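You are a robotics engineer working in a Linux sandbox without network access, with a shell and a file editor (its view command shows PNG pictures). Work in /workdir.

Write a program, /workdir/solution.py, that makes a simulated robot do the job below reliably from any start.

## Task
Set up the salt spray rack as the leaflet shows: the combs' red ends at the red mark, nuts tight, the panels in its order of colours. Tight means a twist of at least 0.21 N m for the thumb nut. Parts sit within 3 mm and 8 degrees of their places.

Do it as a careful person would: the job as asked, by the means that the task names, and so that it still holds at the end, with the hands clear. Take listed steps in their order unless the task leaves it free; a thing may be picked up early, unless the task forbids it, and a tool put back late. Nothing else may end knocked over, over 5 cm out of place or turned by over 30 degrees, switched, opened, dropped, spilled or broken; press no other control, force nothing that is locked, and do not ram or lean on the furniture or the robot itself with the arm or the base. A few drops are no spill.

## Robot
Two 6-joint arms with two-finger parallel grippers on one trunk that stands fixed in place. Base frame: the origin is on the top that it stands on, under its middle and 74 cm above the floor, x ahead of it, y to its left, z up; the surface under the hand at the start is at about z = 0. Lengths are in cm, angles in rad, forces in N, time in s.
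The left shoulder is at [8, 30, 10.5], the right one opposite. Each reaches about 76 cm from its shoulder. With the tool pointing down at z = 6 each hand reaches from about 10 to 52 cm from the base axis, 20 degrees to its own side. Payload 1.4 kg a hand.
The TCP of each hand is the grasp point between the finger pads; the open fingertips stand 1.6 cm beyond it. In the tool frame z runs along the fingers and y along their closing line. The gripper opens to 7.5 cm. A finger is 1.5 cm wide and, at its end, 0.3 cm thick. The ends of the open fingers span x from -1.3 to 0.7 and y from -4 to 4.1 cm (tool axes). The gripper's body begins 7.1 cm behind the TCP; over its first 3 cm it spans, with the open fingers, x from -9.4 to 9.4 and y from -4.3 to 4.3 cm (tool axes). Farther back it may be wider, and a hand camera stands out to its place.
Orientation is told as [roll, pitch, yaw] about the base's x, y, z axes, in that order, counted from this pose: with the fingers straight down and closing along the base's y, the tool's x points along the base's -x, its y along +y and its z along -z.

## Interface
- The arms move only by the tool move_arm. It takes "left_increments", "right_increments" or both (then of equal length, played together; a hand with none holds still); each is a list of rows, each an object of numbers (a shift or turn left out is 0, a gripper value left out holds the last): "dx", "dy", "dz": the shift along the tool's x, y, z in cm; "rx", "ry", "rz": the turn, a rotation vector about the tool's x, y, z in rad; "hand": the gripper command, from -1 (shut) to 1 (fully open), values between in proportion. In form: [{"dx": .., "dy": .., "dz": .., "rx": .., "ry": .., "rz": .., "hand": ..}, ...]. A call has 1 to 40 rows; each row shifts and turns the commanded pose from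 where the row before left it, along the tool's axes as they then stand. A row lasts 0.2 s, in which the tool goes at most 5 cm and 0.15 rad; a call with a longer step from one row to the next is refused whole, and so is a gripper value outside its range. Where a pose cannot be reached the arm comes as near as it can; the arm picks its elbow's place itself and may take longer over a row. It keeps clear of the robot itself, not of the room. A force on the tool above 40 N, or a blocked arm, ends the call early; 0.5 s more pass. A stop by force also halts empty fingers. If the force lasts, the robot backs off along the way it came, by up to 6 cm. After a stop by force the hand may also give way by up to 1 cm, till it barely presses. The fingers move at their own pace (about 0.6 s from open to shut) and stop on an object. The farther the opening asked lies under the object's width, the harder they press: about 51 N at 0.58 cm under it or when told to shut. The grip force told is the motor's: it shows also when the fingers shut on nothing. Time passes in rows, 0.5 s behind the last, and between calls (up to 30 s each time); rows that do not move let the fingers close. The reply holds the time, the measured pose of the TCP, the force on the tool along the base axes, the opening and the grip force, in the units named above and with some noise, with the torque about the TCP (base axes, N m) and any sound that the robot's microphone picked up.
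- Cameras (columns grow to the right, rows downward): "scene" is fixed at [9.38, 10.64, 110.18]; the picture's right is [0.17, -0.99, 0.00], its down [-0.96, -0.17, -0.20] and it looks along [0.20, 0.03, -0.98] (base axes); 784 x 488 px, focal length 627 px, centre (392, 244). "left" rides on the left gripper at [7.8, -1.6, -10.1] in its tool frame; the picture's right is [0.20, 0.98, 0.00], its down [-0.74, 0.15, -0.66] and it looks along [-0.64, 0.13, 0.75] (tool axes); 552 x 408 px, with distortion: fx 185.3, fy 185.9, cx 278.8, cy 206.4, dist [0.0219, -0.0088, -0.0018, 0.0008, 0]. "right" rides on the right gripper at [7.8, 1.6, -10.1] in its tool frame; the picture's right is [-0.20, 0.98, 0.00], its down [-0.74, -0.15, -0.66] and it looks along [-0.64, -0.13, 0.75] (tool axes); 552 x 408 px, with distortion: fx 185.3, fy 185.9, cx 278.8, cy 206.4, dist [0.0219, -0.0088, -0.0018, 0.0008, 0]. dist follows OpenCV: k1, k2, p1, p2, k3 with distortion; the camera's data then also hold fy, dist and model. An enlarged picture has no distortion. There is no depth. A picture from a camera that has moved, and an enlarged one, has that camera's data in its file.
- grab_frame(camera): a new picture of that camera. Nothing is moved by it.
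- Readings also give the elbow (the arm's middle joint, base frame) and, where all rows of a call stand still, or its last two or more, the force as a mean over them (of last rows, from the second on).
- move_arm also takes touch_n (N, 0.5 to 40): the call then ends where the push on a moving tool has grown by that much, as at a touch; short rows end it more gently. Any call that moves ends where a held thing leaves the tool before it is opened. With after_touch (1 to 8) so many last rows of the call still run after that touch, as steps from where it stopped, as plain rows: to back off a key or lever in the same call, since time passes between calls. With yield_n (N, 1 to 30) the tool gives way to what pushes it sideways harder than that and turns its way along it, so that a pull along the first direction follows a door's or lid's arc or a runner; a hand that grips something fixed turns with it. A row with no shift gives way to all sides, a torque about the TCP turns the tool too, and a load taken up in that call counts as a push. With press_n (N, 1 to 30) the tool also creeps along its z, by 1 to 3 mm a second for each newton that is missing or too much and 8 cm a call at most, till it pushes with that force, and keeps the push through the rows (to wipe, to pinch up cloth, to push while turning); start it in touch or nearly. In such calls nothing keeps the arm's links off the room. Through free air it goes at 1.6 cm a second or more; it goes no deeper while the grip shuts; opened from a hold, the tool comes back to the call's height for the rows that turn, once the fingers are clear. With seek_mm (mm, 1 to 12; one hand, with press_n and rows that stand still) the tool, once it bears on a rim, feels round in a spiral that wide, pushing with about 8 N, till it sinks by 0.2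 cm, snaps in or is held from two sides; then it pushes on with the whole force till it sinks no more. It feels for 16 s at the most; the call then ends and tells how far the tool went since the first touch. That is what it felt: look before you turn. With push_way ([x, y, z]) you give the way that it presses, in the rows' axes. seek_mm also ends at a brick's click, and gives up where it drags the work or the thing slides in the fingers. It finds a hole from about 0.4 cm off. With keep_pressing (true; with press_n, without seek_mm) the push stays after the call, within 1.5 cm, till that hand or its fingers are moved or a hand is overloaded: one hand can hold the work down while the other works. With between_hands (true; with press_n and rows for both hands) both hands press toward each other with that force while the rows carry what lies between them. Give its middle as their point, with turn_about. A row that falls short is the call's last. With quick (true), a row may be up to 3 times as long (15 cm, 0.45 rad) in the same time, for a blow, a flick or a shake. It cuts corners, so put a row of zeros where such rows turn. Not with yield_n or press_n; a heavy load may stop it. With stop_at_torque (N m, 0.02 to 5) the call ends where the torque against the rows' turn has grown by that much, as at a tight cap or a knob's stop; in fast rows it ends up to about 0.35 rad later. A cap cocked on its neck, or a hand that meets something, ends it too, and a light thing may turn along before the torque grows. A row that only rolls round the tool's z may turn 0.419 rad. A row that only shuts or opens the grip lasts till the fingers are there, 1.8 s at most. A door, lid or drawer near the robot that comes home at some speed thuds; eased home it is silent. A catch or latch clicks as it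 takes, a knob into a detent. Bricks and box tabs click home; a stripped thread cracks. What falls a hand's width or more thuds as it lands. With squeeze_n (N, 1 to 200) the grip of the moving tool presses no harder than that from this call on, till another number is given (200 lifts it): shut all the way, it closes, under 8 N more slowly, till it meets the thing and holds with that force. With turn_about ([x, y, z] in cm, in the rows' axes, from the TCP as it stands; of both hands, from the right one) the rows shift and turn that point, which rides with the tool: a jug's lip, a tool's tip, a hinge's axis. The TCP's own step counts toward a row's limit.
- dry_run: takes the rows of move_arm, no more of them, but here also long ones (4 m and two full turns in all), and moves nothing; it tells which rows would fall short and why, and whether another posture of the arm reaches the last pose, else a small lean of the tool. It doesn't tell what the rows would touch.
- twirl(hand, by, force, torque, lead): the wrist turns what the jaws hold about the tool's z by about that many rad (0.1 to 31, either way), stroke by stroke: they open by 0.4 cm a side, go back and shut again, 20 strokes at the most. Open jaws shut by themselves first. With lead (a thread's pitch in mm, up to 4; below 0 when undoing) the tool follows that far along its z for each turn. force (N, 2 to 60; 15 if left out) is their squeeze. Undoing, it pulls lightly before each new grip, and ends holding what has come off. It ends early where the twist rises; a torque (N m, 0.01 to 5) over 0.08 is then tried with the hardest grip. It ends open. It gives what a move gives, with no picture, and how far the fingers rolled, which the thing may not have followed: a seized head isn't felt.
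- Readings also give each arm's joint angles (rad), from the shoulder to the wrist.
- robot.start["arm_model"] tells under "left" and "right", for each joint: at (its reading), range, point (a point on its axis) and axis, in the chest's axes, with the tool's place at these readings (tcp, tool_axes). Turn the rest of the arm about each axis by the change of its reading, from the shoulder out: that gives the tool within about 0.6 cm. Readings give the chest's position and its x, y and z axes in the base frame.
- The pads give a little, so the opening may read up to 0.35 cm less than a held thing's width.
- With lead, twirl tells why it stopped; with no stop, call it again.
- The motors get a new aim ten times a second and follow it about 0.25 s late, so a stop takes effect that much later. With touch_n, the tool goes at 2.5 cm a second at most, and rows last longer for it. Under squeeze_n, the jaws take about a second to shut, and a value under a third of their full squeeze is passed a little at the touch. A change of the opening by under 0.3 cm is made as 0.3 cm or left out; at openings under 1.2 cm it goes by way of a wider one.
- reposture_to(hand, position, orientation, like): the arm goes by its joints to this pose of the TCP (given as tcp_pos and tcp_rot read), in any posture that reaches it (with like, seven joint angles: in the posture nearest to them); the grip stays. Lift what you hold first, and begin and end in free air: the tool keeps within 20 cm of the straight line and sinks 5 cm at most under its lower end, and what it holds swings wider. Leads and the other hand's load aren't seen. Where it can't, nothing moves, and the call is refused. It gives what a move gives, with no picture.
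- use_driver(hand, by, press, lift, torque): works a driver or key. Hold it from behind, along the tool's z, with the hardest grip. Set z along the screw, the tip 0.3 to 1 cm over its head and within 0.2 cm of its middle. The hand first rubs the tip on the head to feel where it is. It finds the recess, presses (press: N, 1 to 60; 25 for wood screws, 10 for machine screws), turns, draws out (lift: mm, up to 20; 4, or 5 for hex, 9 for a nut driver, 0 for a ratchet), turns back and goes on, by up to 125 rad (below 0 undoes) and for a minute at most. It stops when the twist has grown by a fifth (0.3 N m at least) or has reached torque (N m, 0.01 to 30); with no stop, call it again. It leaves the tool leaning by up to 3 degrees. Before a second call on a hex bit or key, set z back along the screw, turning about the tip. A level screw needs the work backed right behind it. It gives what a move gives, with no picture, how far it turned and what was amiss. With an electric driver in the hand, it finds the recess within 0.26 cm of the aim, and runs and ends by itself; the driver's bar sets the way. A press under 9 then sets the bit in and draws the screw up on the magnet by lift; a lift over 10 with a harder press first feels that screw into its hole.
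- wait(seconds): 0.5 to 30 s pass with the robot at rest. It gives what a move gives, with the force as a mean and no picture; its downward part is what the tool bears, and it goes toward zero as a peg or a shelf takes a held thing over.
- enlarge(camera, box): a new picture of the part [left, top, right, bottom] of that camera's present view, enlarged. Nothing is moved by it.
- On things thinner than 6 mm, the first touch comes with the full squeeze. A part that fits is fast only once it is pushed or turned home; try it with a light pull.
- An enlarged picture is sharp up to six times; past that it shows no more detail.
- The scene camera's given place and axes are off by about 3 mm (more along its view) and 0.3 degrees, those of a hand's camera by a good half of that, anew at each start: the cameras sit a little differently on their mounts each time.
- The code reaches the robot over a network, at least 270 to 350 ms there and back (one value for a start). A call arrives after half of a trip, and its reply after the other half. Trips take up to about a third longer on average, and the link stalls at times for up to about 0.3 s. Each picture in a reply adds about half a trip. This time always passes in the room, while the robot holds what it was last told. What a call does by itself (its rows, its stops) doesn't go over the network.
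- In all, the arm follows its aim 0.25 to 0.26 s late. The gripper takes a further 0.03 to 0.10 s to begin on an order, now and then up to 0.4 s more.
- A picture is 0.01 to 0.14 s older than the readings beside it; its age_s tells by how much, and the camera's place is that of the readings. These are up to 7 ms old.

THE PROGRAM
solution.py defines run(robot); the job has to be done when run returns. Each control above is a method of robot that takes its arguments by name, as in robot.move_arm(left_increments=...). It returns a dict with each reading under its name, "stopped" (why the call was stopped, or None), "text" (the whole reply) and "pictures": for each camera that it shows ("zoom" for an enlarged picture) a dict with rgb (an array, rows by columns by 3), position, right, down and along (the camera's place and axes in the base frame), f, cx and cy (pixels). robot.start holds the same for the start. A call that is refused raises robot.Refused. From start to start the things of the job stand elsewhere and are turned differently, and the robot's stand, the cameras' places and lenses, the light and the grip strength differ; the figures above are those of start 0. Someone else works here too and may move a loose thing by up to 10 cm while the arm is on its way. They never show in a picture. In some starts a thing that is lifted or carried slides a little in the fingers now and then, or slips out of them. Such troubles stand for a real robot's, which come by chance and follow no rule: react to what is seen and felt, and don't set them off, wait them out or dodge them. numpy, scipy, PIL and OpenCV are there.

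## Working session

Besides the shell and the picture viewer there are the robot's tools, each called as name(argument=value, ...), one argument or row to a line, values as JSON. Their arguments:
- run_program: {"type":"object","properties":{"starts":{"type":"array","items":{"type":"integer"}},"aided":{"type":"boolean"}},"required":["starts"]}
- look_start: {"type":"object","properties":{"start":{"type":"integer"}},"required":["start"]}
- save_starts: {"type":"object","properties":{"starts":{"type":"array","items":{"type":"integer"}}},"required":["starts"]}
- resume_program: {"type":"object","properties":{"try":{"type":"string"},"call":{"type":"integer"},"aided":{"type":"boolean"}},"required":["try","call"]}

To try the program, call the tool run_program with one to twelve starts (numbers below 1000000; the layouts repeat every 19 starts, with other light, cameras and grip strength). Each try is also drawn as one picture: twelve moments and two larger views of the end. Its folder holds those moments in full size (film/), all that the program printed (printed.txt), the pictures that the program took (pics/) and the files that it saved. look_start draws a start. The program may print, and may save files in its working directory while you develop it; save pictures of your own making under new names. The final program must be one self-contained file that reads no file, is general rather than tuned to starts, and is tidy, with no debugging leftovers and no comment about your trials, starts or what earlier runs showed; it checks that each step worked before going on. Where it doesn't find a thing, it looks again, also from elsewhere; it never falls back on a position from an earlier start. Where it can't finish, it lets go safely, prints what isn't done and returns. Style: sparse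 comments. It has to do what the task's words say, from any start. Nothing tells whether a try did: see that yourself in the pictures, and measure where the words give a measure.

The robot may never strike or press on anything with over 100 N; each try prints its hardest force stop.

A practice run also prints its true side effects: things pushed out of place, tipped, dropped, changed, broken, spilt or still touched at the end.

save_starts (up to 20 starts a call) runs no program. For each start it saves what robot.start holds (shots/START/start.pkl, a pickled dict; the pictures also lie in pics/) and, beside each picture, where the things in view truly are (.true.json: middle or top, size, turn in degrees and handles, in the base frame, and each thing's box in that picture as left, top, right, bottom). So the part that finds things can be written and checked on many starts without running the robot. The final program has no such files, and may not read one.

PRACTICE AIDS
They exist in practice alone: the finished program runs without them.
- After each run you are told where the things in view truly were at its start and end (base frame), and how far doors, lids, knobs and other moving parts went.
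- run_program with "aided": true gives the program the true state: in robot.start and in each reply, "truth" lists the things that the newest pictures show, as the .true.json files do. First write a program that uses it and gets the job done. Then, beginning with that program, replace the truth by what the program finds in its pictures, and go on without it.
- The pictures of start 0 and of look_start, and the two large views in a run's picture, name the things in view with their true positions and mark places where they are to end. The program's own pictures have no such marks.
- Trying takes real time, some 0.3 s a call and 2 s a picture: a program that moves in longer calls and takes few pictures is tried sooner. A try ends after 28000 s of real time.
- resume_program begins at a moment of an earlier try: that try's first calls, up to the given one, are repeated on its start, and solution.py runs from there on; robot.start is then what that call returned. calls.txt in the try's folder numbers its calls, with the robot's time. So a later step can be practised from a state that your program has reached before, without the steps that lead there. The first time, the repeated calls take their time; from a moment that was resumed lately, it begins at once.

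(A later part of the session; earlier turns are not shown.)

```bash
cd /workdir; cat src/p4_world.py
```

```text
# ---------------------------------------------------------------- what is known

class Thing:
    """Something with an uncertain pose, kept relative to the table, an arm or another thing."""

    def __init__(self, shape, slot, parent=None, local=None):
        self.shape, self.slot, self.parent, self.local = shape, slot, parent, local
        self.colour, self.misses, self.sightings, self.last = None, 0, 0, None
        self.cast, self.tints = np.zeros(2), np.zeros((6, 4))

    def __str__(self):
        return f"{self.colour} panel" if self.colour else self.shape.name

    @property
    def pose(self):
        if isinstance(self.parent, Arm):
            return self.parent.true_tool() @ self.local
        return self.parent.pose @ self.local if self.parent else self.local

    @property
    def known(self):
        return self.local is not None and (not isinstance(self.parent, Thing) or self.parent.known)


class World:
    """A Kalman filter over the arms' reading errors, the cameras' places and the things' poses."""
    PLAY = np.array([0.22, 0.2, 0.2, 0.25, 0.25, 0.25]) * DEG
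    IN_SLOT = spread([0.03, 0.1, 0.02], [0.2, 2, 0.5])

    def __init__(self, robot):
        self.robot = robot
        self.arms = [Arm(robot, "left"), Arm(robot, "right")]
        slots = (np.arange(6) + 6 * i for i in itertools.count())
        for arm in self.arms:
            arm.slot = np.concatenate([next(slots) for _ in range(4)])
        shapes = (LEAFLET, BASE, BLOCK, FUNNEL, CYLINDER, COMB, NUT, BAR, STAND, PANEL)
        self.things = [Thing(s, next(slots)) for s in shapes for _ in range(s.count)]
        self.leaflet, self.base, self.block = self.things[:3]
        self.cameras = {name: Thing(None, next(slots)) for name in ("scene", "left", "right")}
        self.P = np.zeros((next(slots)[0],) * 2)
        self.table = [-30.0, 42.0]
        self.surveyed = False
        self.cells = grid(np.arange(0, 60, 4.0), np.arange(-88, 90, 4.0), [1.0])
        self.interest = np.ones(len(self.cells))
        for panel, x in zip(self.all(PANEL), BLOCK_SLOTS):
            self.put(panel, self.block, shift(x, 0, 0.6), self.IN_SLOT)
        for name, arm in (("scene", None), ("left", self.arms[0]), ("right", self.arms[1])):
            camera = self.cameras[name]
            camera.name, camera.lens = name, Lens(robot.start["pictures"][name])
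            if arm:
                camera.mount = inv(arm.tool(arm.q)) @ camera.lens.given
                self.put(camera, arm, camera.mount, spread(0.18, 0.2))
                offsets, sags = np.array([0.7, 0.7, 0.9, 3, 3, 3]) * DEG, np.array([0, 0.6, 0.6, 0.6, 0.6, 0]) * DEG
                self.P[arm.slot, arm.slot] = np.r_[offsets, sags, self.PLAY, [1.5] * 3, [0.35 * DEG] * 3] ** 2
                self.update(self.locate(arm)[1][:3], np.zeros(3), 0.5 ** 2 * np.eye(3))
                arm.camera = camera
            else:
                self.put(camera, None, camera.lens.given, spread([0.3, 0.3, 0.7], 0.3))

    def all(self, shape):
        return [t for t in self.things if t.shape is shape]

    def known(self):
        return [t for t in self.things if t.known]

    def children(self, parent):
        return [t for t in self.things if t.parent is parent and t.local is not None]

    def other(self, arm):
        return self.arms[arm is self.arms[0]]

    def put(self, thing, parent, local, C):
        thing.parent, thing.local, thing.misses = parent, local, 0
        self.P[thing.slot] = self.P[:, thing.slot] = 0
        self.loosen(thing, C)

    def loosen(self, thing, C):
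        self.P[np.ix_(thing.slot, thing.slot)] += C

    def locate(self, node):
        """A pose, and how it depends on the filter's state."""
        H = np.zeros((6, len(self.P)))
        if node is None:
            return np.eye(4), H
        if isinstance(node, Arm):
            T, J = node.true_tool(), node.jacobian(node.true_angles(node.q))
            H[:, node.slot] = np.hstack([J, J * node.loads(node.q), J, adjoint(inv(T) @ shift(*node.root))])
            return T, H
        T, H = self.locate(node.parent)
        H = adjoint(inv(node.local)) @ H
        H[:, node.slot] += np.eye(6)
        return T @ node.local, H

    def relative(self, thing, to):
        (A, Ha), (B, Hb) = self.locate(to), self.locate(thing)
        M = inv(A) @ B
        return M, Hb - adjoint(inv(M)) @ Ha

    def attach(self, thing, parent):
        self.age()
        thing.local, H = self.relative(thing, parent)
        thing.parent = parent
        self.P[thing.slot] = H @ self.P
        self.P[:, thing.slot] = self.P @ H.T

    def age(self):
        """Play in the joints is forgotten as they move."""
        for arm in self.arms:
            keep, slot = np.exp(-arm.travel / 0.8), arm.slot[12:18]
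            arm.errors[12:18] *= keep
            self.P[slot] *= keep[:, None]
            self.P[:, slot] *= keep
            self.P[slot, slot] += (1 - keep ** 2) * self.PLAY ** 2 + np.minimum(0.4 * arm.travel, 0.1 * DEG) ** 2
            arm.travel[:] = 0

    def surprise(self, H, z, R):
        return z @ np.linalg.solve(H @ self.P @ H.T + R, z)

    def update(self, H, z, R):
        K = np.linalg.solve(H @ self.P @ H.T + R, H @ self.P).T
        self.P = self.P - K @ H @ self.P
        self.P = (self.P + self.P.T) / 2
        change = K @ z
        for arm in self.arms:
            arm.errors = arm.errors + change[arm.slot]
        for thing in self.things + list(self.cameras.values()):
            if thing.local is not None:
                thing.local = thing.local @ twist(change[thing.slot])

    def snapshot(self):
        nodes = self.things + list(self.cameras.values())
        return self.P.copy(), [a.errors.copy() for a in self.arms], [(t, t.parent, t.local) for t in nodes]

    def restore(self, snapshot):
        self.P = snapshot[0].copy()
        for arm, errors in zip(self.arms, snapshot[1]):
            arm.errors = errors.copy()
        for thing, parent, local in snapshot[2]:
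            thing.parent, thing.local = parent, local

    @staticmethod
    def on_table(shape, pose, shifts, yaw):
        """The spread of something that can only slide and turn on the table."""
        A = adjoint(inv(pose) @ shift(*pose[:3, 3]))
        C = A @ spread([shifts, shifts, shape.lift], [0.1, 0.1, yaw]) @ A.T
        if shape.round:
            C[5], C[:, 5], C[5, 5] = 0, 0, 1e-6
        return C

    def slack(self, thing):
        """How far a thing may be from where it was left without being sought anew."""
        if thing.parent is None:
            return self.on_table(thing.shape, thing.pose, 0.25, 40 / norm(np.ptp(np.vstack(thing.shape.corners), axis=0)) ** 1.2)
        if isinstance(thing.parent, Arm):
            A = adjoint(inv(thing.local) @ shift(z=0.8))
            return A @ spread([0.2, 0.05, 0.2], [1, 3, 1]) @ A.T
        return spread(0.06, 0.6)

    def balls(self, arm, q):
        B = arm_balls(arm.side, arm.width)
        F = arm.true_frames(q)[B[:, 4].astype(int)]
        return np.c_[apply(F, B[:, None, :3])[:, 0], B[:, 3:]]

    def cover(self, camera, but=(), pose=None):
        back = inv(camera.pose if pose is None else pose)
        shapes = [(t.shape, back @ t.pose, 0.08) for t in self.known() if t not in but]
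        balls = [np.c_[np.linspace((0, 0, 3), (-24, 0, 60), 16), np.full(16, 4.5)]]
        for arm in self.arms:
            balls.append(np.c_[np.linspace(arm.root - 7 * UP, arm.root + 2 * UP, 3), np.full(3, 5.0)])
            B = self.balls(arm, arm.q)
            if camera.parent is arm:
                tool = inv(camera.local)
                shapes += [(FINGER, tool @ k @ shift(y=arm.width / 2), 0.18) for k in (np.eye(4), MIRROR)]
                shapes.append((PALM, tool, 0.3))
                B = B[B[:, 4] < 2] if pose is None else B[:0]
            balls.append(B[:, :4] + [0, 0, 0, 0.3])
        balls = np.vstack(balls)
        return Cover(shapes, np.c_[apply(back, balls[:, :3]), balls[:, 3]])

    # ------------------------------------------------------------ looking

    def shoot(self, camera, around=None):
        """A picture, enlarged around some points if they are given."""
        if around is None:
            data = self.robot.grab_frame(camera=camera.name)["pictures"][camera.name]
        else:
            wide = camera.lens
            U = np.clip(wide.pixels(apply(inv(camera.pose), around)), 0, wide.size)
            size = wide.size * np.clip((np.ptp(U, axis=0) / wide.size).max(), 0.22, 1)
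            corner = np.clip((U.min(0) + U.max(0) - size) / 2, 0, wide.size - size)
            frame = np.r_[corner, corner + size].astype(int).tolist()
            data = self.robot.enlarge(camera=camera.name, box=frame)["pictures"]["zoom"]
        picture = Picture(data, camera)
        if camera.parent:
            camera.parent.note(camera.parent.q, picture.given @ inv(camera.mount))
        self.age()
        return picture

    def observe(self, picture, thing, leeway=1.0):
        """Refines a thing's pose. True if it is there, False if it is not, None if the picture cannot tell."""
        M, H = self.relative(thing, picture.eye)
        if not picture.may_show(apply(M, thing.shape.spots[:, :3])):
            return None
        C, slack = 2 * H @ self.P @ H.T + spread(0.03, 0.1), leeway ** 2 * self.slack(thing)
        cover = self.cover(picture.eye, [thing])
        fit = Fit(picture, thing.shape, M, C, cover)
        if fit.points >= 25 and fit.quality < 0.8:
            wider = Fit(picture, thing.shape, M, C + slack, cover)
            if wider.points >= 0.7 * fit.points and wider.quality > max(fit.quality + 0.12, 0.62):
                fit = wider
                self.loosen(thing, slack)
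        if fit.points < 25:
            return None
        if fit.quality < 0.5:
            return False if fit.points > 0.4 * fit.contour.whole and fit.contrast < 0.35 else None
        A = adjoint(shift(*fit.contour.X.mean(0)))
        R = fit.noise + A @ spread(0.012 + 0.001 * np.median(fit.contour.Y[:, 2]), 0.1) @ A.T
        if self.surprise(H, fit.shifted, R) > 22:
            if fit.quality < 0.62:
                return None
            self.loosen(thing, 0.1 * slack)
            R = R * max(1, self.surprise(H, fit.shifted, R) / 16)
        self.update(H, fit.shifted, R)
        thing.misses, thing.sightings = 0, thing.sightings + 1
        for patch, total in zip(thing.shape.patches, thing.tints):
            total += picture.tint(apply(fit.M, patch), cover)
        return True

    def bearings(self, picture):
        """Roughly fixes a hand camera's pose by everything known in its picture."""
        camera, H = self.locate(picture.eye)
        C = H @ self.P @ H.T
        if np.trace(C[3:, 3:]) < (1.0 * DEG) ** 2:
            return
        parts = [(t, Contour(picture, t.shape, inv(camera) @ t.pose, self.cover(picture.eye, [t]))) for t in self.known()]
        parts = [(c.Y, c.U, c.N, c.colour) for _, c in parts if len(c.X)]
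        if parts:
            Y, U, N, colour = map(np.concatenate, zip(*parts))
            J = pixel_jacobian(picture, np.eye(4), Y)
            d = align(picture, U, N, colour, J, 1.5 * C + spread(0.2, 0.2))
            J = (J * N[..., None]).sum(1)[colour > 0]
            self.update(H, -d, inv(J.T @ J / max(len(J), 50) + 0.01 * inv(C)) + spread(0.3, 0.3))

    def review(self, picture, things=None):
        """Observes known things; those that are not where they were are sought nearby, or forgotten."""
        before = self.snapshot()
        self.bearings(picture)
        seen = {t: self.observe(picture, t) for t in (self.things if things is None else things) if t.known}
        missed = [t for t, there in seen.items() if there is False and t.parent is None]
        if len(missed) > max(2, list(seen.values()).count(True)):
            self.restore(before)
            return {}
        for thing in missed:
            pose, misses = thing.local, thing.misses
            thing.last, thing.local = pose, None
            if not self.search(picture, thing, within=14):
                thing.local, thing.misses = pose, misses
                self.doubt(thing)
        return seen

    def doubt(self, thing):
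        thing.misses += 1
        if thing.misses > 1:
            self.forget(thing)

    def forget(self, thing):
        thing.last, thing.parent, thing.local = thing.pose, None, None
        self.interest += 0.05 + 8 * np.exp(-(norm(self.cells[:, :2] - thing.last[:2, 3], axis=1) / 10) ** 2)

    def over_table(self, X):
        return (X[:, 0] > -9) & (X[:, 0] < 64) & (X[:, 1] > self.table[0] - 2) & (X[:, 1] < self.table[1] + 2)

    def measure_table(self, picture):
        X = grid(np.arange(0, 50, 2.0), np.arange(-110, 110, 2.0), [0])
        Y = apply(inv(picture.eye.pose), X)
        U = picture.pixels(Y)
        bare = (Y[:, 2] > 0.6 * norm(Y, axis=1)) & picture.shows(U) & (picture.sample(picture.maps, SOLID, U) < 0.3)
        ys = X[:110, 1][bare.reshape(-1, 110).sum(0) > 5]
        self.table = [min([self.table[0], *ys]), max([self.table[1], *ys])]

    def overlaps(self, shape, pose):
        X = apply(pose, shape.spots[shape.spots[:, 4] > 0, :3])
        for t in self.known():
            Y = apply(inv(t.pose), X)
            if any(np.mean((Y @ S[:, :3].T + S[:, 3]).max(1) < 0.15) > 0.2 for S in t.shape.solids):
                return True
        return False

    def search(self, picture, thing, within=None):
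        """Seeks a thing whose place is not known, anywhere or within a distance of its last place."""
        def allowed(X):
            return self.over_table(X) & (within is None or norm(X[:, :2] - thing.last[:2, 3], axis=1) < within + extent)

        panels = self.children(thing) if thing is self.block else []
        slots = [BLOCK_SLOTS[self.all(PANEL).index(p)] for p in panels]
        shape = make_block(slots) if panels else thing.shape
        body, extent = shape.spots[shape.spots[:, 4] > 0, :3], norm(shape.spots[:, :2], axis=1).max()
        camera, H = self.locate(picture.eye)
        cover, fits = self.cover(picture.eye), []
        for usual, rest in zip([True] + [False] * 3, shape.rests):
            found = [c for c in candidates(picture, camera, shape, rest, cover, allowed) if allowed(apply(c[1], body)).all()]
            for score, pose in found[:4 if usual else 3]:
                A = adjoint(inv(pose) @ camera) @ H
                C = self.on_table(shape, pose, 0.7, 1.5 * shape.pitch / DEG) + A @ self.P @ A.T + spread(0.03, 0.1)
                fit = Fit(picture, shape, inv(camera) @ pose, C, cover)
                quality, contrast = (0.42, 0.15) if panels else (0.62 if usual and within is None else 0.72, 0.3)
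                if (fit.points > 30 and fit.quality > quality and fit.contrast > contrast
                        and fit.points > 0.45 * fit.contour.whole and not self.overlaps(shape, camera @ fit.M)):
                    fits.append((fit.quality + 0.3 * fit.contrast + 0.2 * score + 0.1 * usual, pose, fit))
        for _, pose, fit in sorted(fits, key=lambda f: -f[0])[:2]:
            before = self.snapshot()
            self.put(thing, None, pose, self.on_table(shape, pose, 3.0, 20))
            self.update(self.relative(thing, picture.eye)[1], fit.shifted, 2 * fit.noise + spread(0.1, 0.3))
            if len(panels) == len(BLOCK_SLOTS) and thing.last is not None and thing.last[:2, 0] @ pose[:2, 0] < 0:
                self.put(thing, None, thing.local @ rz(np.pi), self.on_table(shape, thing.local @ rz(np.pi), 0.3, 1))
            for panel, x in zip(panels, slots):
                self.put(panel, thing, shift(x, 0, 0.6), self.IN_SLOT)
                panel.tints[:] = 0
            seen = [self.observe(picture, panel) for panel in panels]
            if seen.count(True) >= min(len(panels), 4) and False not in seen:
                thing.sightings = 1
                return True
            self.restore(before)
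        return False

    def search_all(self, picture):
        failed = set()
        for thing in self.things:
            if thing.local is None and thing.shape not in failed and not self.search(picture, thing):
                failed.add(thing.shape)
        Y = apply(inv(picture.eye.pose), self.cells)
        clear = (Y[:, 2] > 2) & picture.shows(picture.pixels(Y), 20)
        clear[clear] = ~self.cover(picture.eye).hides(Y[clear])
        self.interest[clear] *= 1 - 0.8 * ramp(picture.focal[0] / norm(Y[clear], axis=1), 2, 8)
```

```bash
cd /workdir; cat src/p2_shapes.py
```

```text
# ---------------------------------------------------------------- shapes

LIGHTER, DARKER, PLAIN, SOLID, WHITE, DARK, RED, BLUE, YELLOW, ORANGE, PAINT = range(-2, 9)
PLATE = 1.4
GROOVES = (-1.5, -5.9)
STUD_X, STUD_Y, STUD_TOP = 13.8, -3.7, 4.9
RING_X, RING_Y = 7.5, 5.1
LEAN = 20 * DEG
SLOTS = -10.0 + 3.5 * np.arange(6)
BLOCK_SLOTS = -10.0 + 4.0 * np.arange(6)
PAGE = shift(z=0.3) @ rx(60 * DEG)


def box(x0, x1, y0, y1, z0, z1):
    return np.array(list(itertools.product((x0, x1), (y0, y1), (z0, z1))), float)


def rectangle(x0, x1, y0, y1, z):
    return np.array([(x0, y0, z), (x1, y0, z), (x1, y1, z), (x0, y1, z)], float)


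def circle(r, z, centre=(0, 0), n=32):
    t = np.arange(n) * 2 * np.pi / n
    r = r * (1 + 3.3 / n ** 2)
    return np.c_[centre[0] + r * np.cos(t), centre[1] + r * np.sin(t), np.full(n, z)]


def lathe(profile, centre=(0, 0), n=32):
    return np.vstack([circle(r, z, centre, n) for r, z in profile])


def grid(xs, ys, zs):
    return np.array(list(itertools.product(xs, ys, zs)), float)


class Shape:
    """Convex solids for contact and occlusion, edges for fitting, coloured spots for finding."""

    def __init__(self, name, count=1):
        self.name, self.count = name, count
        self.solids, self.corners = [], []
        self.edges, self.spots, self.balls = np.zeros((0, 17)), np.zeros((0, 5)), np.zeros((0, 4))
        self.round, self.lift, self.patches = False, 0.015, []
        self.rests = [np.eye(4)]
        self.twins = [np.eye(4)]

    @property
    def feet(self):
        corners = np.vstack(self.corners)
        return corners[corners[:, 2] < corners[:, 2].min() + 0.01]

    def edge(self, a, b, n1, n2, crease, colour, inward):
        self.edges = np.vstack([self.edges, np.r_[a, b, n1, n2, crease, colour, inward]])

    def solid(self, V, colour=None, crease=0.9, above=-9.0):
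        hull = ConvexHull(V)
        self.solids.append(np.unique(hull.equations.round(4), axis=0))
        self.corners.append(V[hull.vertices])
        for f, neighbours in enumerate(hull.neighbors if colour is not None else []):
            for k, g in enumerate(neighbours):
                n1, n2 = hull.equations[[f, g], :3]
                a, b = V[np.delete(hull.simplices[f], k)]
                if g > f and n1 @ n2 < 0.9999 and max(a[2], b[2]) > above:
                    self.edge(a, b, n1, n2, n1 @ n2 < crease, colour, -n1 - n2)

    def outline(self, P, colour=PLAIN, normal=UP):
        for a, b in zip(P, np.roll(P, -1, 0)):
            self.edge(a, b, normal, np.zeros(3), 1, colour, P.mean(0) - (a + b) / 2)

    def spot(self, P, colour, weight):
        self.spots = np.vstack([self.spots, np.c_[P, np.full(len(P), colour), np.full(len(P), weight / len(P))]])

    def ball(self, P, radius):
        self.balls = np.vstack([self.balls, np.c_[P, np.full(len(P), radius)]])


def make_base():
    s = Shape("base")
    s.solid(np.vstack([box(-16.2, 16.2, -8.5, 8.5, 0.22, PLATE - 0.22), box(-15.98, 15.98, -8.28, 8.28, 0, PLATE)]),
            SOLID, crease=-1)
    s.outline(rectangle(-15.3, -11.7, 1.5, 3.1, PLATE), RED)
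    for y in GROOVES:
        s.outline(rectangle(-15.14, 15.14, y - 0.74, y + 0.74, PLATE + 0.5))
        s.solid(box(-15.35, 15.35, y - 0.955, y + 0.955, PLATE, PLATE + 0.5), PLAIN)
    for k in (-1, 1):
        for r, inside in ((2.28, DARKER), (2.63, LIGHTER)):
            s.outline(circle(r, PLATE + 0.53, (k * RING_X, RING_Y)), inside)
        s.solid(lathe([(2.6, PLATE), (2.6, PLATE + 0.25)], (k * RING_X, RING_Y), 12))
        s.solid(lathe([(0.39, PLATE), (0.39, STUD_TOP - 0.12), (0.29, STUD_TOP)], (k * STUD_X, STUD_Y), 16), WHITE,
                crease=-1, above=PLATE + 0.1)
    s.anchor, s.colour, s.pitch = np.array([-13.5, 2.3, PLATE]), RED, 4 * DEG
    s.spot(grid(np.linspace(-15, 15, 8), np.linspace(-7.5, 7.5, 4), [PLATE]), SOLID, 0.7)
    s.spot(grid((-14.5, -13.5, -12.5), [2.3], [PLATE]), RED, 0.3)
    s.spot(np.vstack([grid(np.linspace(-15, 15, 6), (-10, 10), [0.5]), grid((-17.7, 17.7), (-6, 0, 6), [0.5])]),
           SOLID, -0.6)
    return s


def make_comb():
    s = Shape("comb", 2)
    profile = [(-15, 0), (-15, 1), (-11.6, 1), (-11.6, 3.2)]
    for x in SLOTS:
        mouth, throat = x + 2.4 * np.tan(LEAN), x + 2.0 * np.tan(LEAN)
        profile += [(mouth - 0.35, 3.2), (throat - 0.15, 2.8), (x - 0.15, 0.8), (x + 0.15, 0.8), (throat + 0.15, 2.8),
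                    (mouth + 0.35, 3.2)]
    P = np.array([(x, 0, z) for x, z in profile + [(11.6, 3.2), (11.6, 1), (15, 1), (15, 0)]], float)
    across = np.array([0, 0.6, 0])
    normals = np.cross(unit(np.roll(P, -1, 0) - P), [0, 1, 0])
    for a, b, n, before in zip(P, np.roll(P, -1, 0), normals, np.roll(normals, 1, 0)):
        in_slot = max(abs(a[0]), abs(b[0])) < 11 and min(a[2], b[2]) < 3
        colour = RED if max(a[0], b[0]) < -9.4 and min(a[2], b[2]) > 0.9 else WHITE if min(a[2], b[2]) > 0.9 else PLAIN
        for k in (-1, 1):
            s.edge(a + k * across, b + k * across, n, k * unit(across), 1, PLAIN if in_slot else colour, -n - k * across)
        if abs(a[0]) > 11 or a[2] > 3:
            s.edge(a - across, a + across, n, before, 1, PLAIN, -n - before)
    s.solid(box(-15, 15, -0.6, 0.6, 0, 1))
    s.solid(box(-11.6, 11.6, -0.6, 0.6, 0, 3.2))
    s.anchor, s.colour, s.pitch = np.array([-10.6, 0, 2.6]), RED, 1.5 * DEG
    s.spot(np.array([(-14, 0, 0.9), (-12.7, 0, 0.9), (-10.6, 0, 2.2), (-10.6, 0, 3.1)]), RED, 0.35)
    s.spot(np.vstack([grid(SLOTS + 2.6, [0], [3.2]), [(13.5, 0, 1)]]), WHITE, 0.35)
    s.spot(grid(np.linspace(-8, 14, 8), [0], [0.9]), SOLID, 0.3)
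    s.spot(grid(np.linspace(-12, 12, 7), (-3.5, 3.5), [1.6]), WHITE, -0.4)
    s.spot(np.array([(-17, 0, 1), (-11, -3.5, 1.6), (-11, 3.5, 1.6), (-6, 0, 2)]), RED, -0.3)
    s.ball(grid(np.linspace(-14.5, 14.5, 30), [0], [0.55]), 0.6)
    s.ball(grid(np.linspace(-11, 11, 23), [0], [2.6]), 0.7)
    s.rests += [shift(z=0.6) @ rx(k * np.pi / 2) for k in (-1, 1)]
    return s


def make_bar():
    s = Shape("bar", 2)
    s.solid(box(-0.98, 0.98, -3.58, 3.58, -0.48, 0.48), BLUE)
    for k in (-1, 1):
        s.outline(circle(0.467, 0.5 * k, n=16), normal=k * UP)
    s.anchor, s.colour, s.pitch = np.zeros(3), BLUE, 10 * DEG
    s.spot(grid((-0.6, 0.6), (-3.1, -1.2, 1.2, 3.1), [0.2]), BLUE, 1)
    s.spot(np.vstack([grid((-2.2, 2.2), (-3, -1, 1, 3), [0]), grid([0], (-4.8, 4.8), [0])]), BLUE, -0.8)
    s.ball(grid((-0.5, 0.5), np.linspace(-3.1, 3.1, 8), [0]), 0.55)
    s.rests = [shift(z=0.5), shift(z=1.0) @ ry(np.pi / 2)]
    s.twins = [np.eye(4), rx(np.pi), ry(np.pi), rz(np.pi)]
    return s


def make_nut():
    s = Shape("nut", 2)
    s.solid(lathe([(1.4, 0.6), (1.4, 1.6)]), YELLOW)
    s.solid(lathe([(0.9, 0), (0.9, 0.6)]), YELLOW)
    s.outline(circle(0.43, 1.6, n=16))
    s.outline(circle(0.43, 0, n=16), normal=-UP)
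    s.anchor, s.colour, s.pitch, s.round = np.array([0, 0, 1.1]), YELLOW, 20 * DEG, True
    s.spot(lathe([(1.0, 0.9), (1.0, 1.4)], n=6), YELLOW, 1)
    s.spot(circle(2.8, 1.0, n=8), YELLOW, -0.9)
    s.ball(circle(0.85, 1.1, n=8), 0.6)
    s.ball(circle(0.5, 0.4, n=5), 0.42)
    s.rests += [shift(z=1.6) @ rx(np.pi), shift(z=1.4) @ rx(np.pi / 2)]
    return s


def make_cylinder():
    s = Shape("cylinder", 2)
    s.solid(lathe([(2.2, 0), (2.2, 0.6), (2.1, 0.7)]), BLUE, crease=-1)
    s.solid(lathe([(1.45, 0.7), (1.45, 10)]), SOLID, above=1)
    s.outline(circle(1.25, 10), DARKER)
    s.outline(circle(1.45, 0.71))
    s.anchor, s.colour, s.pitch, s.round = np.array([0, 0, 0.4]), BLUE, 10 * DEG, True
    s.spot(circle(1.8, 0.4, n=10), BLUE, 0.8)
    s.spot(grid([0], [0], np.linspace(3, 9.5, 5)), SOLID, 0.3)
    s.spot(circle(3.6, 0.4, n=10), BLUE, -0.7)
    s.ball(circle(1.75, 0.42, n=14), 0.5)
    s.ball(grid([0], [0], np.linspace(1.6, 8.8, 7)), 1.6)
    s.rests += [shift(z=2.195) @ rx(np.pi / 2 + np.arctan(0.75 / 9.4))]
    return s


def make_funnel():
    s = Shape("funnel", 2)
    s.solid(lathe([(0.43, 3.0), (2.9, 7.0), (2.9, 7.8)]), ORANGE, crease=-1, above=3.1)
    s.solid(lathe([(0.35, 0), (0.43, 3.0)], n=16), ORANGE, crease=-1)
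    s.anchor, s.colour, s.pitch, s.round = np.array([0, 0, 6.3]), ORANGE, 10 * DEG, True
    s.spot(lathe([(2.5, 7.4), (1.5, 5.3)], n=8), ORANGE, 0.75)
    s.spot(grid([0], [0], (0.5, 1.5, 2.5, 3.5)), ORANGE, 0.25)
    s.spot(np.vstack([lathe([(4.2, 7.6), (3.4, 3.0)], n=8)]), ORANGE, -0.6)
    s.ball(circle(2.35, 7.3, n=14), 0.65)
    s.ball(np.array([(0, 0, 5.9)]), 1.9)
    s.ball(np.array([(0, 0, 4.3)]), 1.1)
    s.ball(grid([0], [0], np.linspace(0.4, 3, 5)), 0.45)
    s.rests += [shift(z=0.33) @ rx(np.pi / 2 - np.arctan(2.55 / 7)), shift(z=7.8) @ rx(np.pi)]
    s.lift = 0.4
    return s


def make_panel():
    s = Shape("panel", 6)
    s.solid(box(-0.1, 0.1, -3.5, 3.5, 0, 10), SOLID)
    s.anchor, s.colour, s.pitch = np.array([0, 0, 5.0]), SOLID, 8 * DEG
    s.spot(grid([0], (-3, -1, 1, 3), np.linspace(0.5, 9.5, 5)), SOLID, 1)
    s.spot(np.vstack([grid([0], (-4.3, 4.3), (1, 4, 6, 9)), grid([0], (-2, 2), (-0.8, 10.8))]), SOLID, -0.8)
    s.ball(grid([0], np.linspace(-3.25, 3.25, 8), np.linspace(0.25, 9.75, 11)), 0.3)
    s.rests = [shift(z=0.1) @ ry(np.pi / 2)]
    s.twins = [np.eye(4), rz(np.pi)]
    s.patches = [grid([0], np.linspace(-3, 3, 9), np.linspace(3.5, 9.4, 9))]
    return s


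def make_block(filled=()):
    s = Shape("block")
    s.solid(box(-11.5, 11.5, -2.5, 2.5, 0, 0.6), SOLID, above=0.1)
    for x in BLOCK_SLOTS:
        s.solid(box(x - 0.93, x + 0.93, -2.5, 2.5, 0, 2.6), PLAIN, above=1)
    s.anchor, s.colour, s.pitch = np.array([-10, 0, 2.0]), SOLID, 4 * DEG
    s.spot(grid(np.linspace(-11, 11, 8), (-1.8, 1.8), [0.8]), SOLID, 0.4 if filled else 1)
    s.spot(np.vstack([grid(BLOCK_SLOTS, (-5, 5), [0.5]), grid((-13.5, 13.5), (-2, 2), [0.5])]), SOLID, -0.3 if filled else -0.8)
    for x in filled:
        s.solid(box(x - 0.1, x + 0.1, -3.5, 3.5, 0.6, 10.6), SOLID)
        s.spot(grid([x], (-2.7, 0, 2.7), (6, 9.7)), PAINT, 0.5 / len(filled))
        s.spot(grid([x], (-2.7, 0, 2.7), (6, 9.7)), SOLID, 0.4 / len(filled))
        s.spot(grid([x], (-5, 5), [10]), SOLID, -0.25 / len(filled))
    if len(filled) == len(BLOCK_SLOTS):
        s.anchor, s.colour = np.array([-10, 0, 8.0]), PAINT
    return s


def make_stand():
    s = Shape("stand")
    s.solid(box(-7, 7, -2.5, 2.5, 0, 0.8), SOLID)
    for x in (-4.5, 4.5):
        s.solid(lathe([(1.2, 0.8), (1.2, 4.8)], (x, 0), 20), PLAIN, above=1)
        s.outline(circle(0.92, 4.8, (x, 0), 20), DARK)
    s.anchor, s.colour, s.pitch = np.array([0, 0, 0.8]), SOLID, 8 * DEG
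    s.spot(grid(np.linspace(-6.4, 6.4, 6), (-1.9, 1.9), [0.6]), SOLID, 0.75)
    s.spot(grid((-4.5, 4.5), [0], [4.8]), DARK, 0.25)
    s.spot(np.vstack([grid((-6, -2, 2, 6), (-3.9, 3.9), [0.4]), grid((-8.4, 8.4), (-1.5, 1.5), [0.4])]), SOLID, -0.8)
    return s


def make_leaflet():
    s = Shape("leaflet")
    facing = PAGE[:3, 2]
    s.solid(np.vstack([apply(PAGE, box(-21, 21, 0, 29.7, -0.3, -0.05)), rectangle(-21, 21, 0.3, 15, 0)]))
    s.outline(apply(PAGE, rectangle(-21, 21, 0, 29.7, 0)), WHITE, facing)
    s.outline(apply(PAGE, rectangle(3.5, 16.5, 1.07, 7.82, 0)), DARK, facing)
    for u in (7.0, 13.0):
        s.outline(apply(PAGE, circle(1.13, 0, (u, 6.47), 16)), ORANGE, facing)
    s.anchor, s.colour, s.pitch = apply(PAGE, np.array([[7.0, 6.47, 0]]))[0], ORANGE, 3 * DEG
    s.spot(apply(PAGE, grid((7, 13), [6.47], [0])), ORANGE, 0.4)
    s.spot(apply(PAGE, grid((4.3, 10, 15.7), (5, 7.2), [0])), DARK, 0.3)
    s.spot(apply(PAGE, grid((-17, -2, 1.7, 18.5), (2, 7), [0])), WHITE, 0.3)
    s.spot(apply(PAGE, grid((-23, 23), (2, 8), [0])), WHITE, -0.2)
    s.patches = [apply(PAGE, grid(u + np.linspace(-0.25, 0.35, 4), np.linspace(1.8, 4.15, 9), [0]))
                 for u in 6.7 + 1.41 * np.arange(6)]
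    return s


def make_finger():
    """One finger, its pad in the plane y = 0; rows hold z, back x, front x and thickness."""
    s = Shape("finger")
    rows = [(1.65, -0.8, 0.7, 0.3), (0.7, -1.5, 0.75, 0.5), (-0.3, -2.3, 0.8, 0.75), (-1.5, -3.4, 0.9, 1.1),
            (-2.8, -4.5, 1.0, 1.6), (-4.3, -6.5, 1.1, 2.0), (-5.6, -10, 1.2, 2.4)]
    s.solid(np.vstack([box(x0, x1, 0, t, z, z) for z, x0, x1, t in rows]))
    for z, x0, x1, t in rows:
        r = t / 2
        xs = np.linspace(x0 + r, x1 - r, int((x1 - x0) / max(0.55, 1.5 * r)) + 1)
        s.ball(grid(xs, [r], [min(z, 1.65 - r)]), r)
    return s


def make_palm():
    s = Shape("palm")
    s.solid(box(-9.6, 1.2, -4.4, 4.4, -8.8, -5.8))
    s.solid(lathe([(3.0, -8.8), (3.0, -19)], (-4.4, 0), 12))
    return s


BASE, COMB, BAR, NUT, CYLINDER, FUNNEL = make_base(), make_comb(), make_bar(), make_nut(), make_cylinder(), make_funnel()
PANEL, BLOCK, STAND, LEAFLET, FINGER, PALM = make_panel(), make_block(), make_stand(), make_leaflet(), make_finger(), make_palm()
MIRROR = np.diag([1.0, -1, 1, 1])
SEATS = {COMB: shift(0, GROOVES, PLATE), BAR: shift([-STUD_X, STUD_X], STUD_Y, PLATE + 1.5),
         NUT: shift([-STUD_X, STUD_X], STUD_Y, STUD_TOP - 0.8),
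         CYLINDER: shift([-RING_X, RING_X], RING_Y, PLATE), FUNNEL: shift([-RING_X, RING_X], RING_Y, PLATE + 5.62)}


def line_of_balls(link, a, b, n, radius):
    return np.c_[np.linspace(a, b, n), np.full(n, radius), np.full(n, link)]


def arm_balls(side, opening):
    """Rows of x, y, z, radius and the number of the frame that carries the ball."""
    finger = np.c_[FINGER.balls + [0, opening / 2, 0, 0], np.full(len(FINGER.balls), 6)]
    palm = [line_of_balls(6, (-8.2, y, -7.4), (-0.2, y, -7.4), 4, 1.9) for y in (-3, 0, 3)]
    return np.vstack([finger, finger * [1, -1, 1, 1, 1], *palm,
                      line_of_balls(6, (-4.4, 0, -10.5), (-4.4, 0, -17), 3, 3.8),
                      line_of_balls(6, (0, -0.5 * side, -11.8), (6, -1.4 * side, -11.8), 3, 1.4),
                      line_of_balls(6, (8.8, -1.7 * side, -11), (8.8, -1.7 * side, -11), 1, 2.5),
                      line_of_balls(4, (0, 0, 0), (0, 0, 7.4), 3, 4.8),
                      line_of_balls(2, (0, 0, 0), (3, 0, 6), 2, 5.0),
                      line_of_balls(2, (7, 0, 6), (21, 0, 6), 4, 4.3),
                      line_of_balls(1, (0, 0, 6), (0, 0, 22), 5, 4.8)])
```

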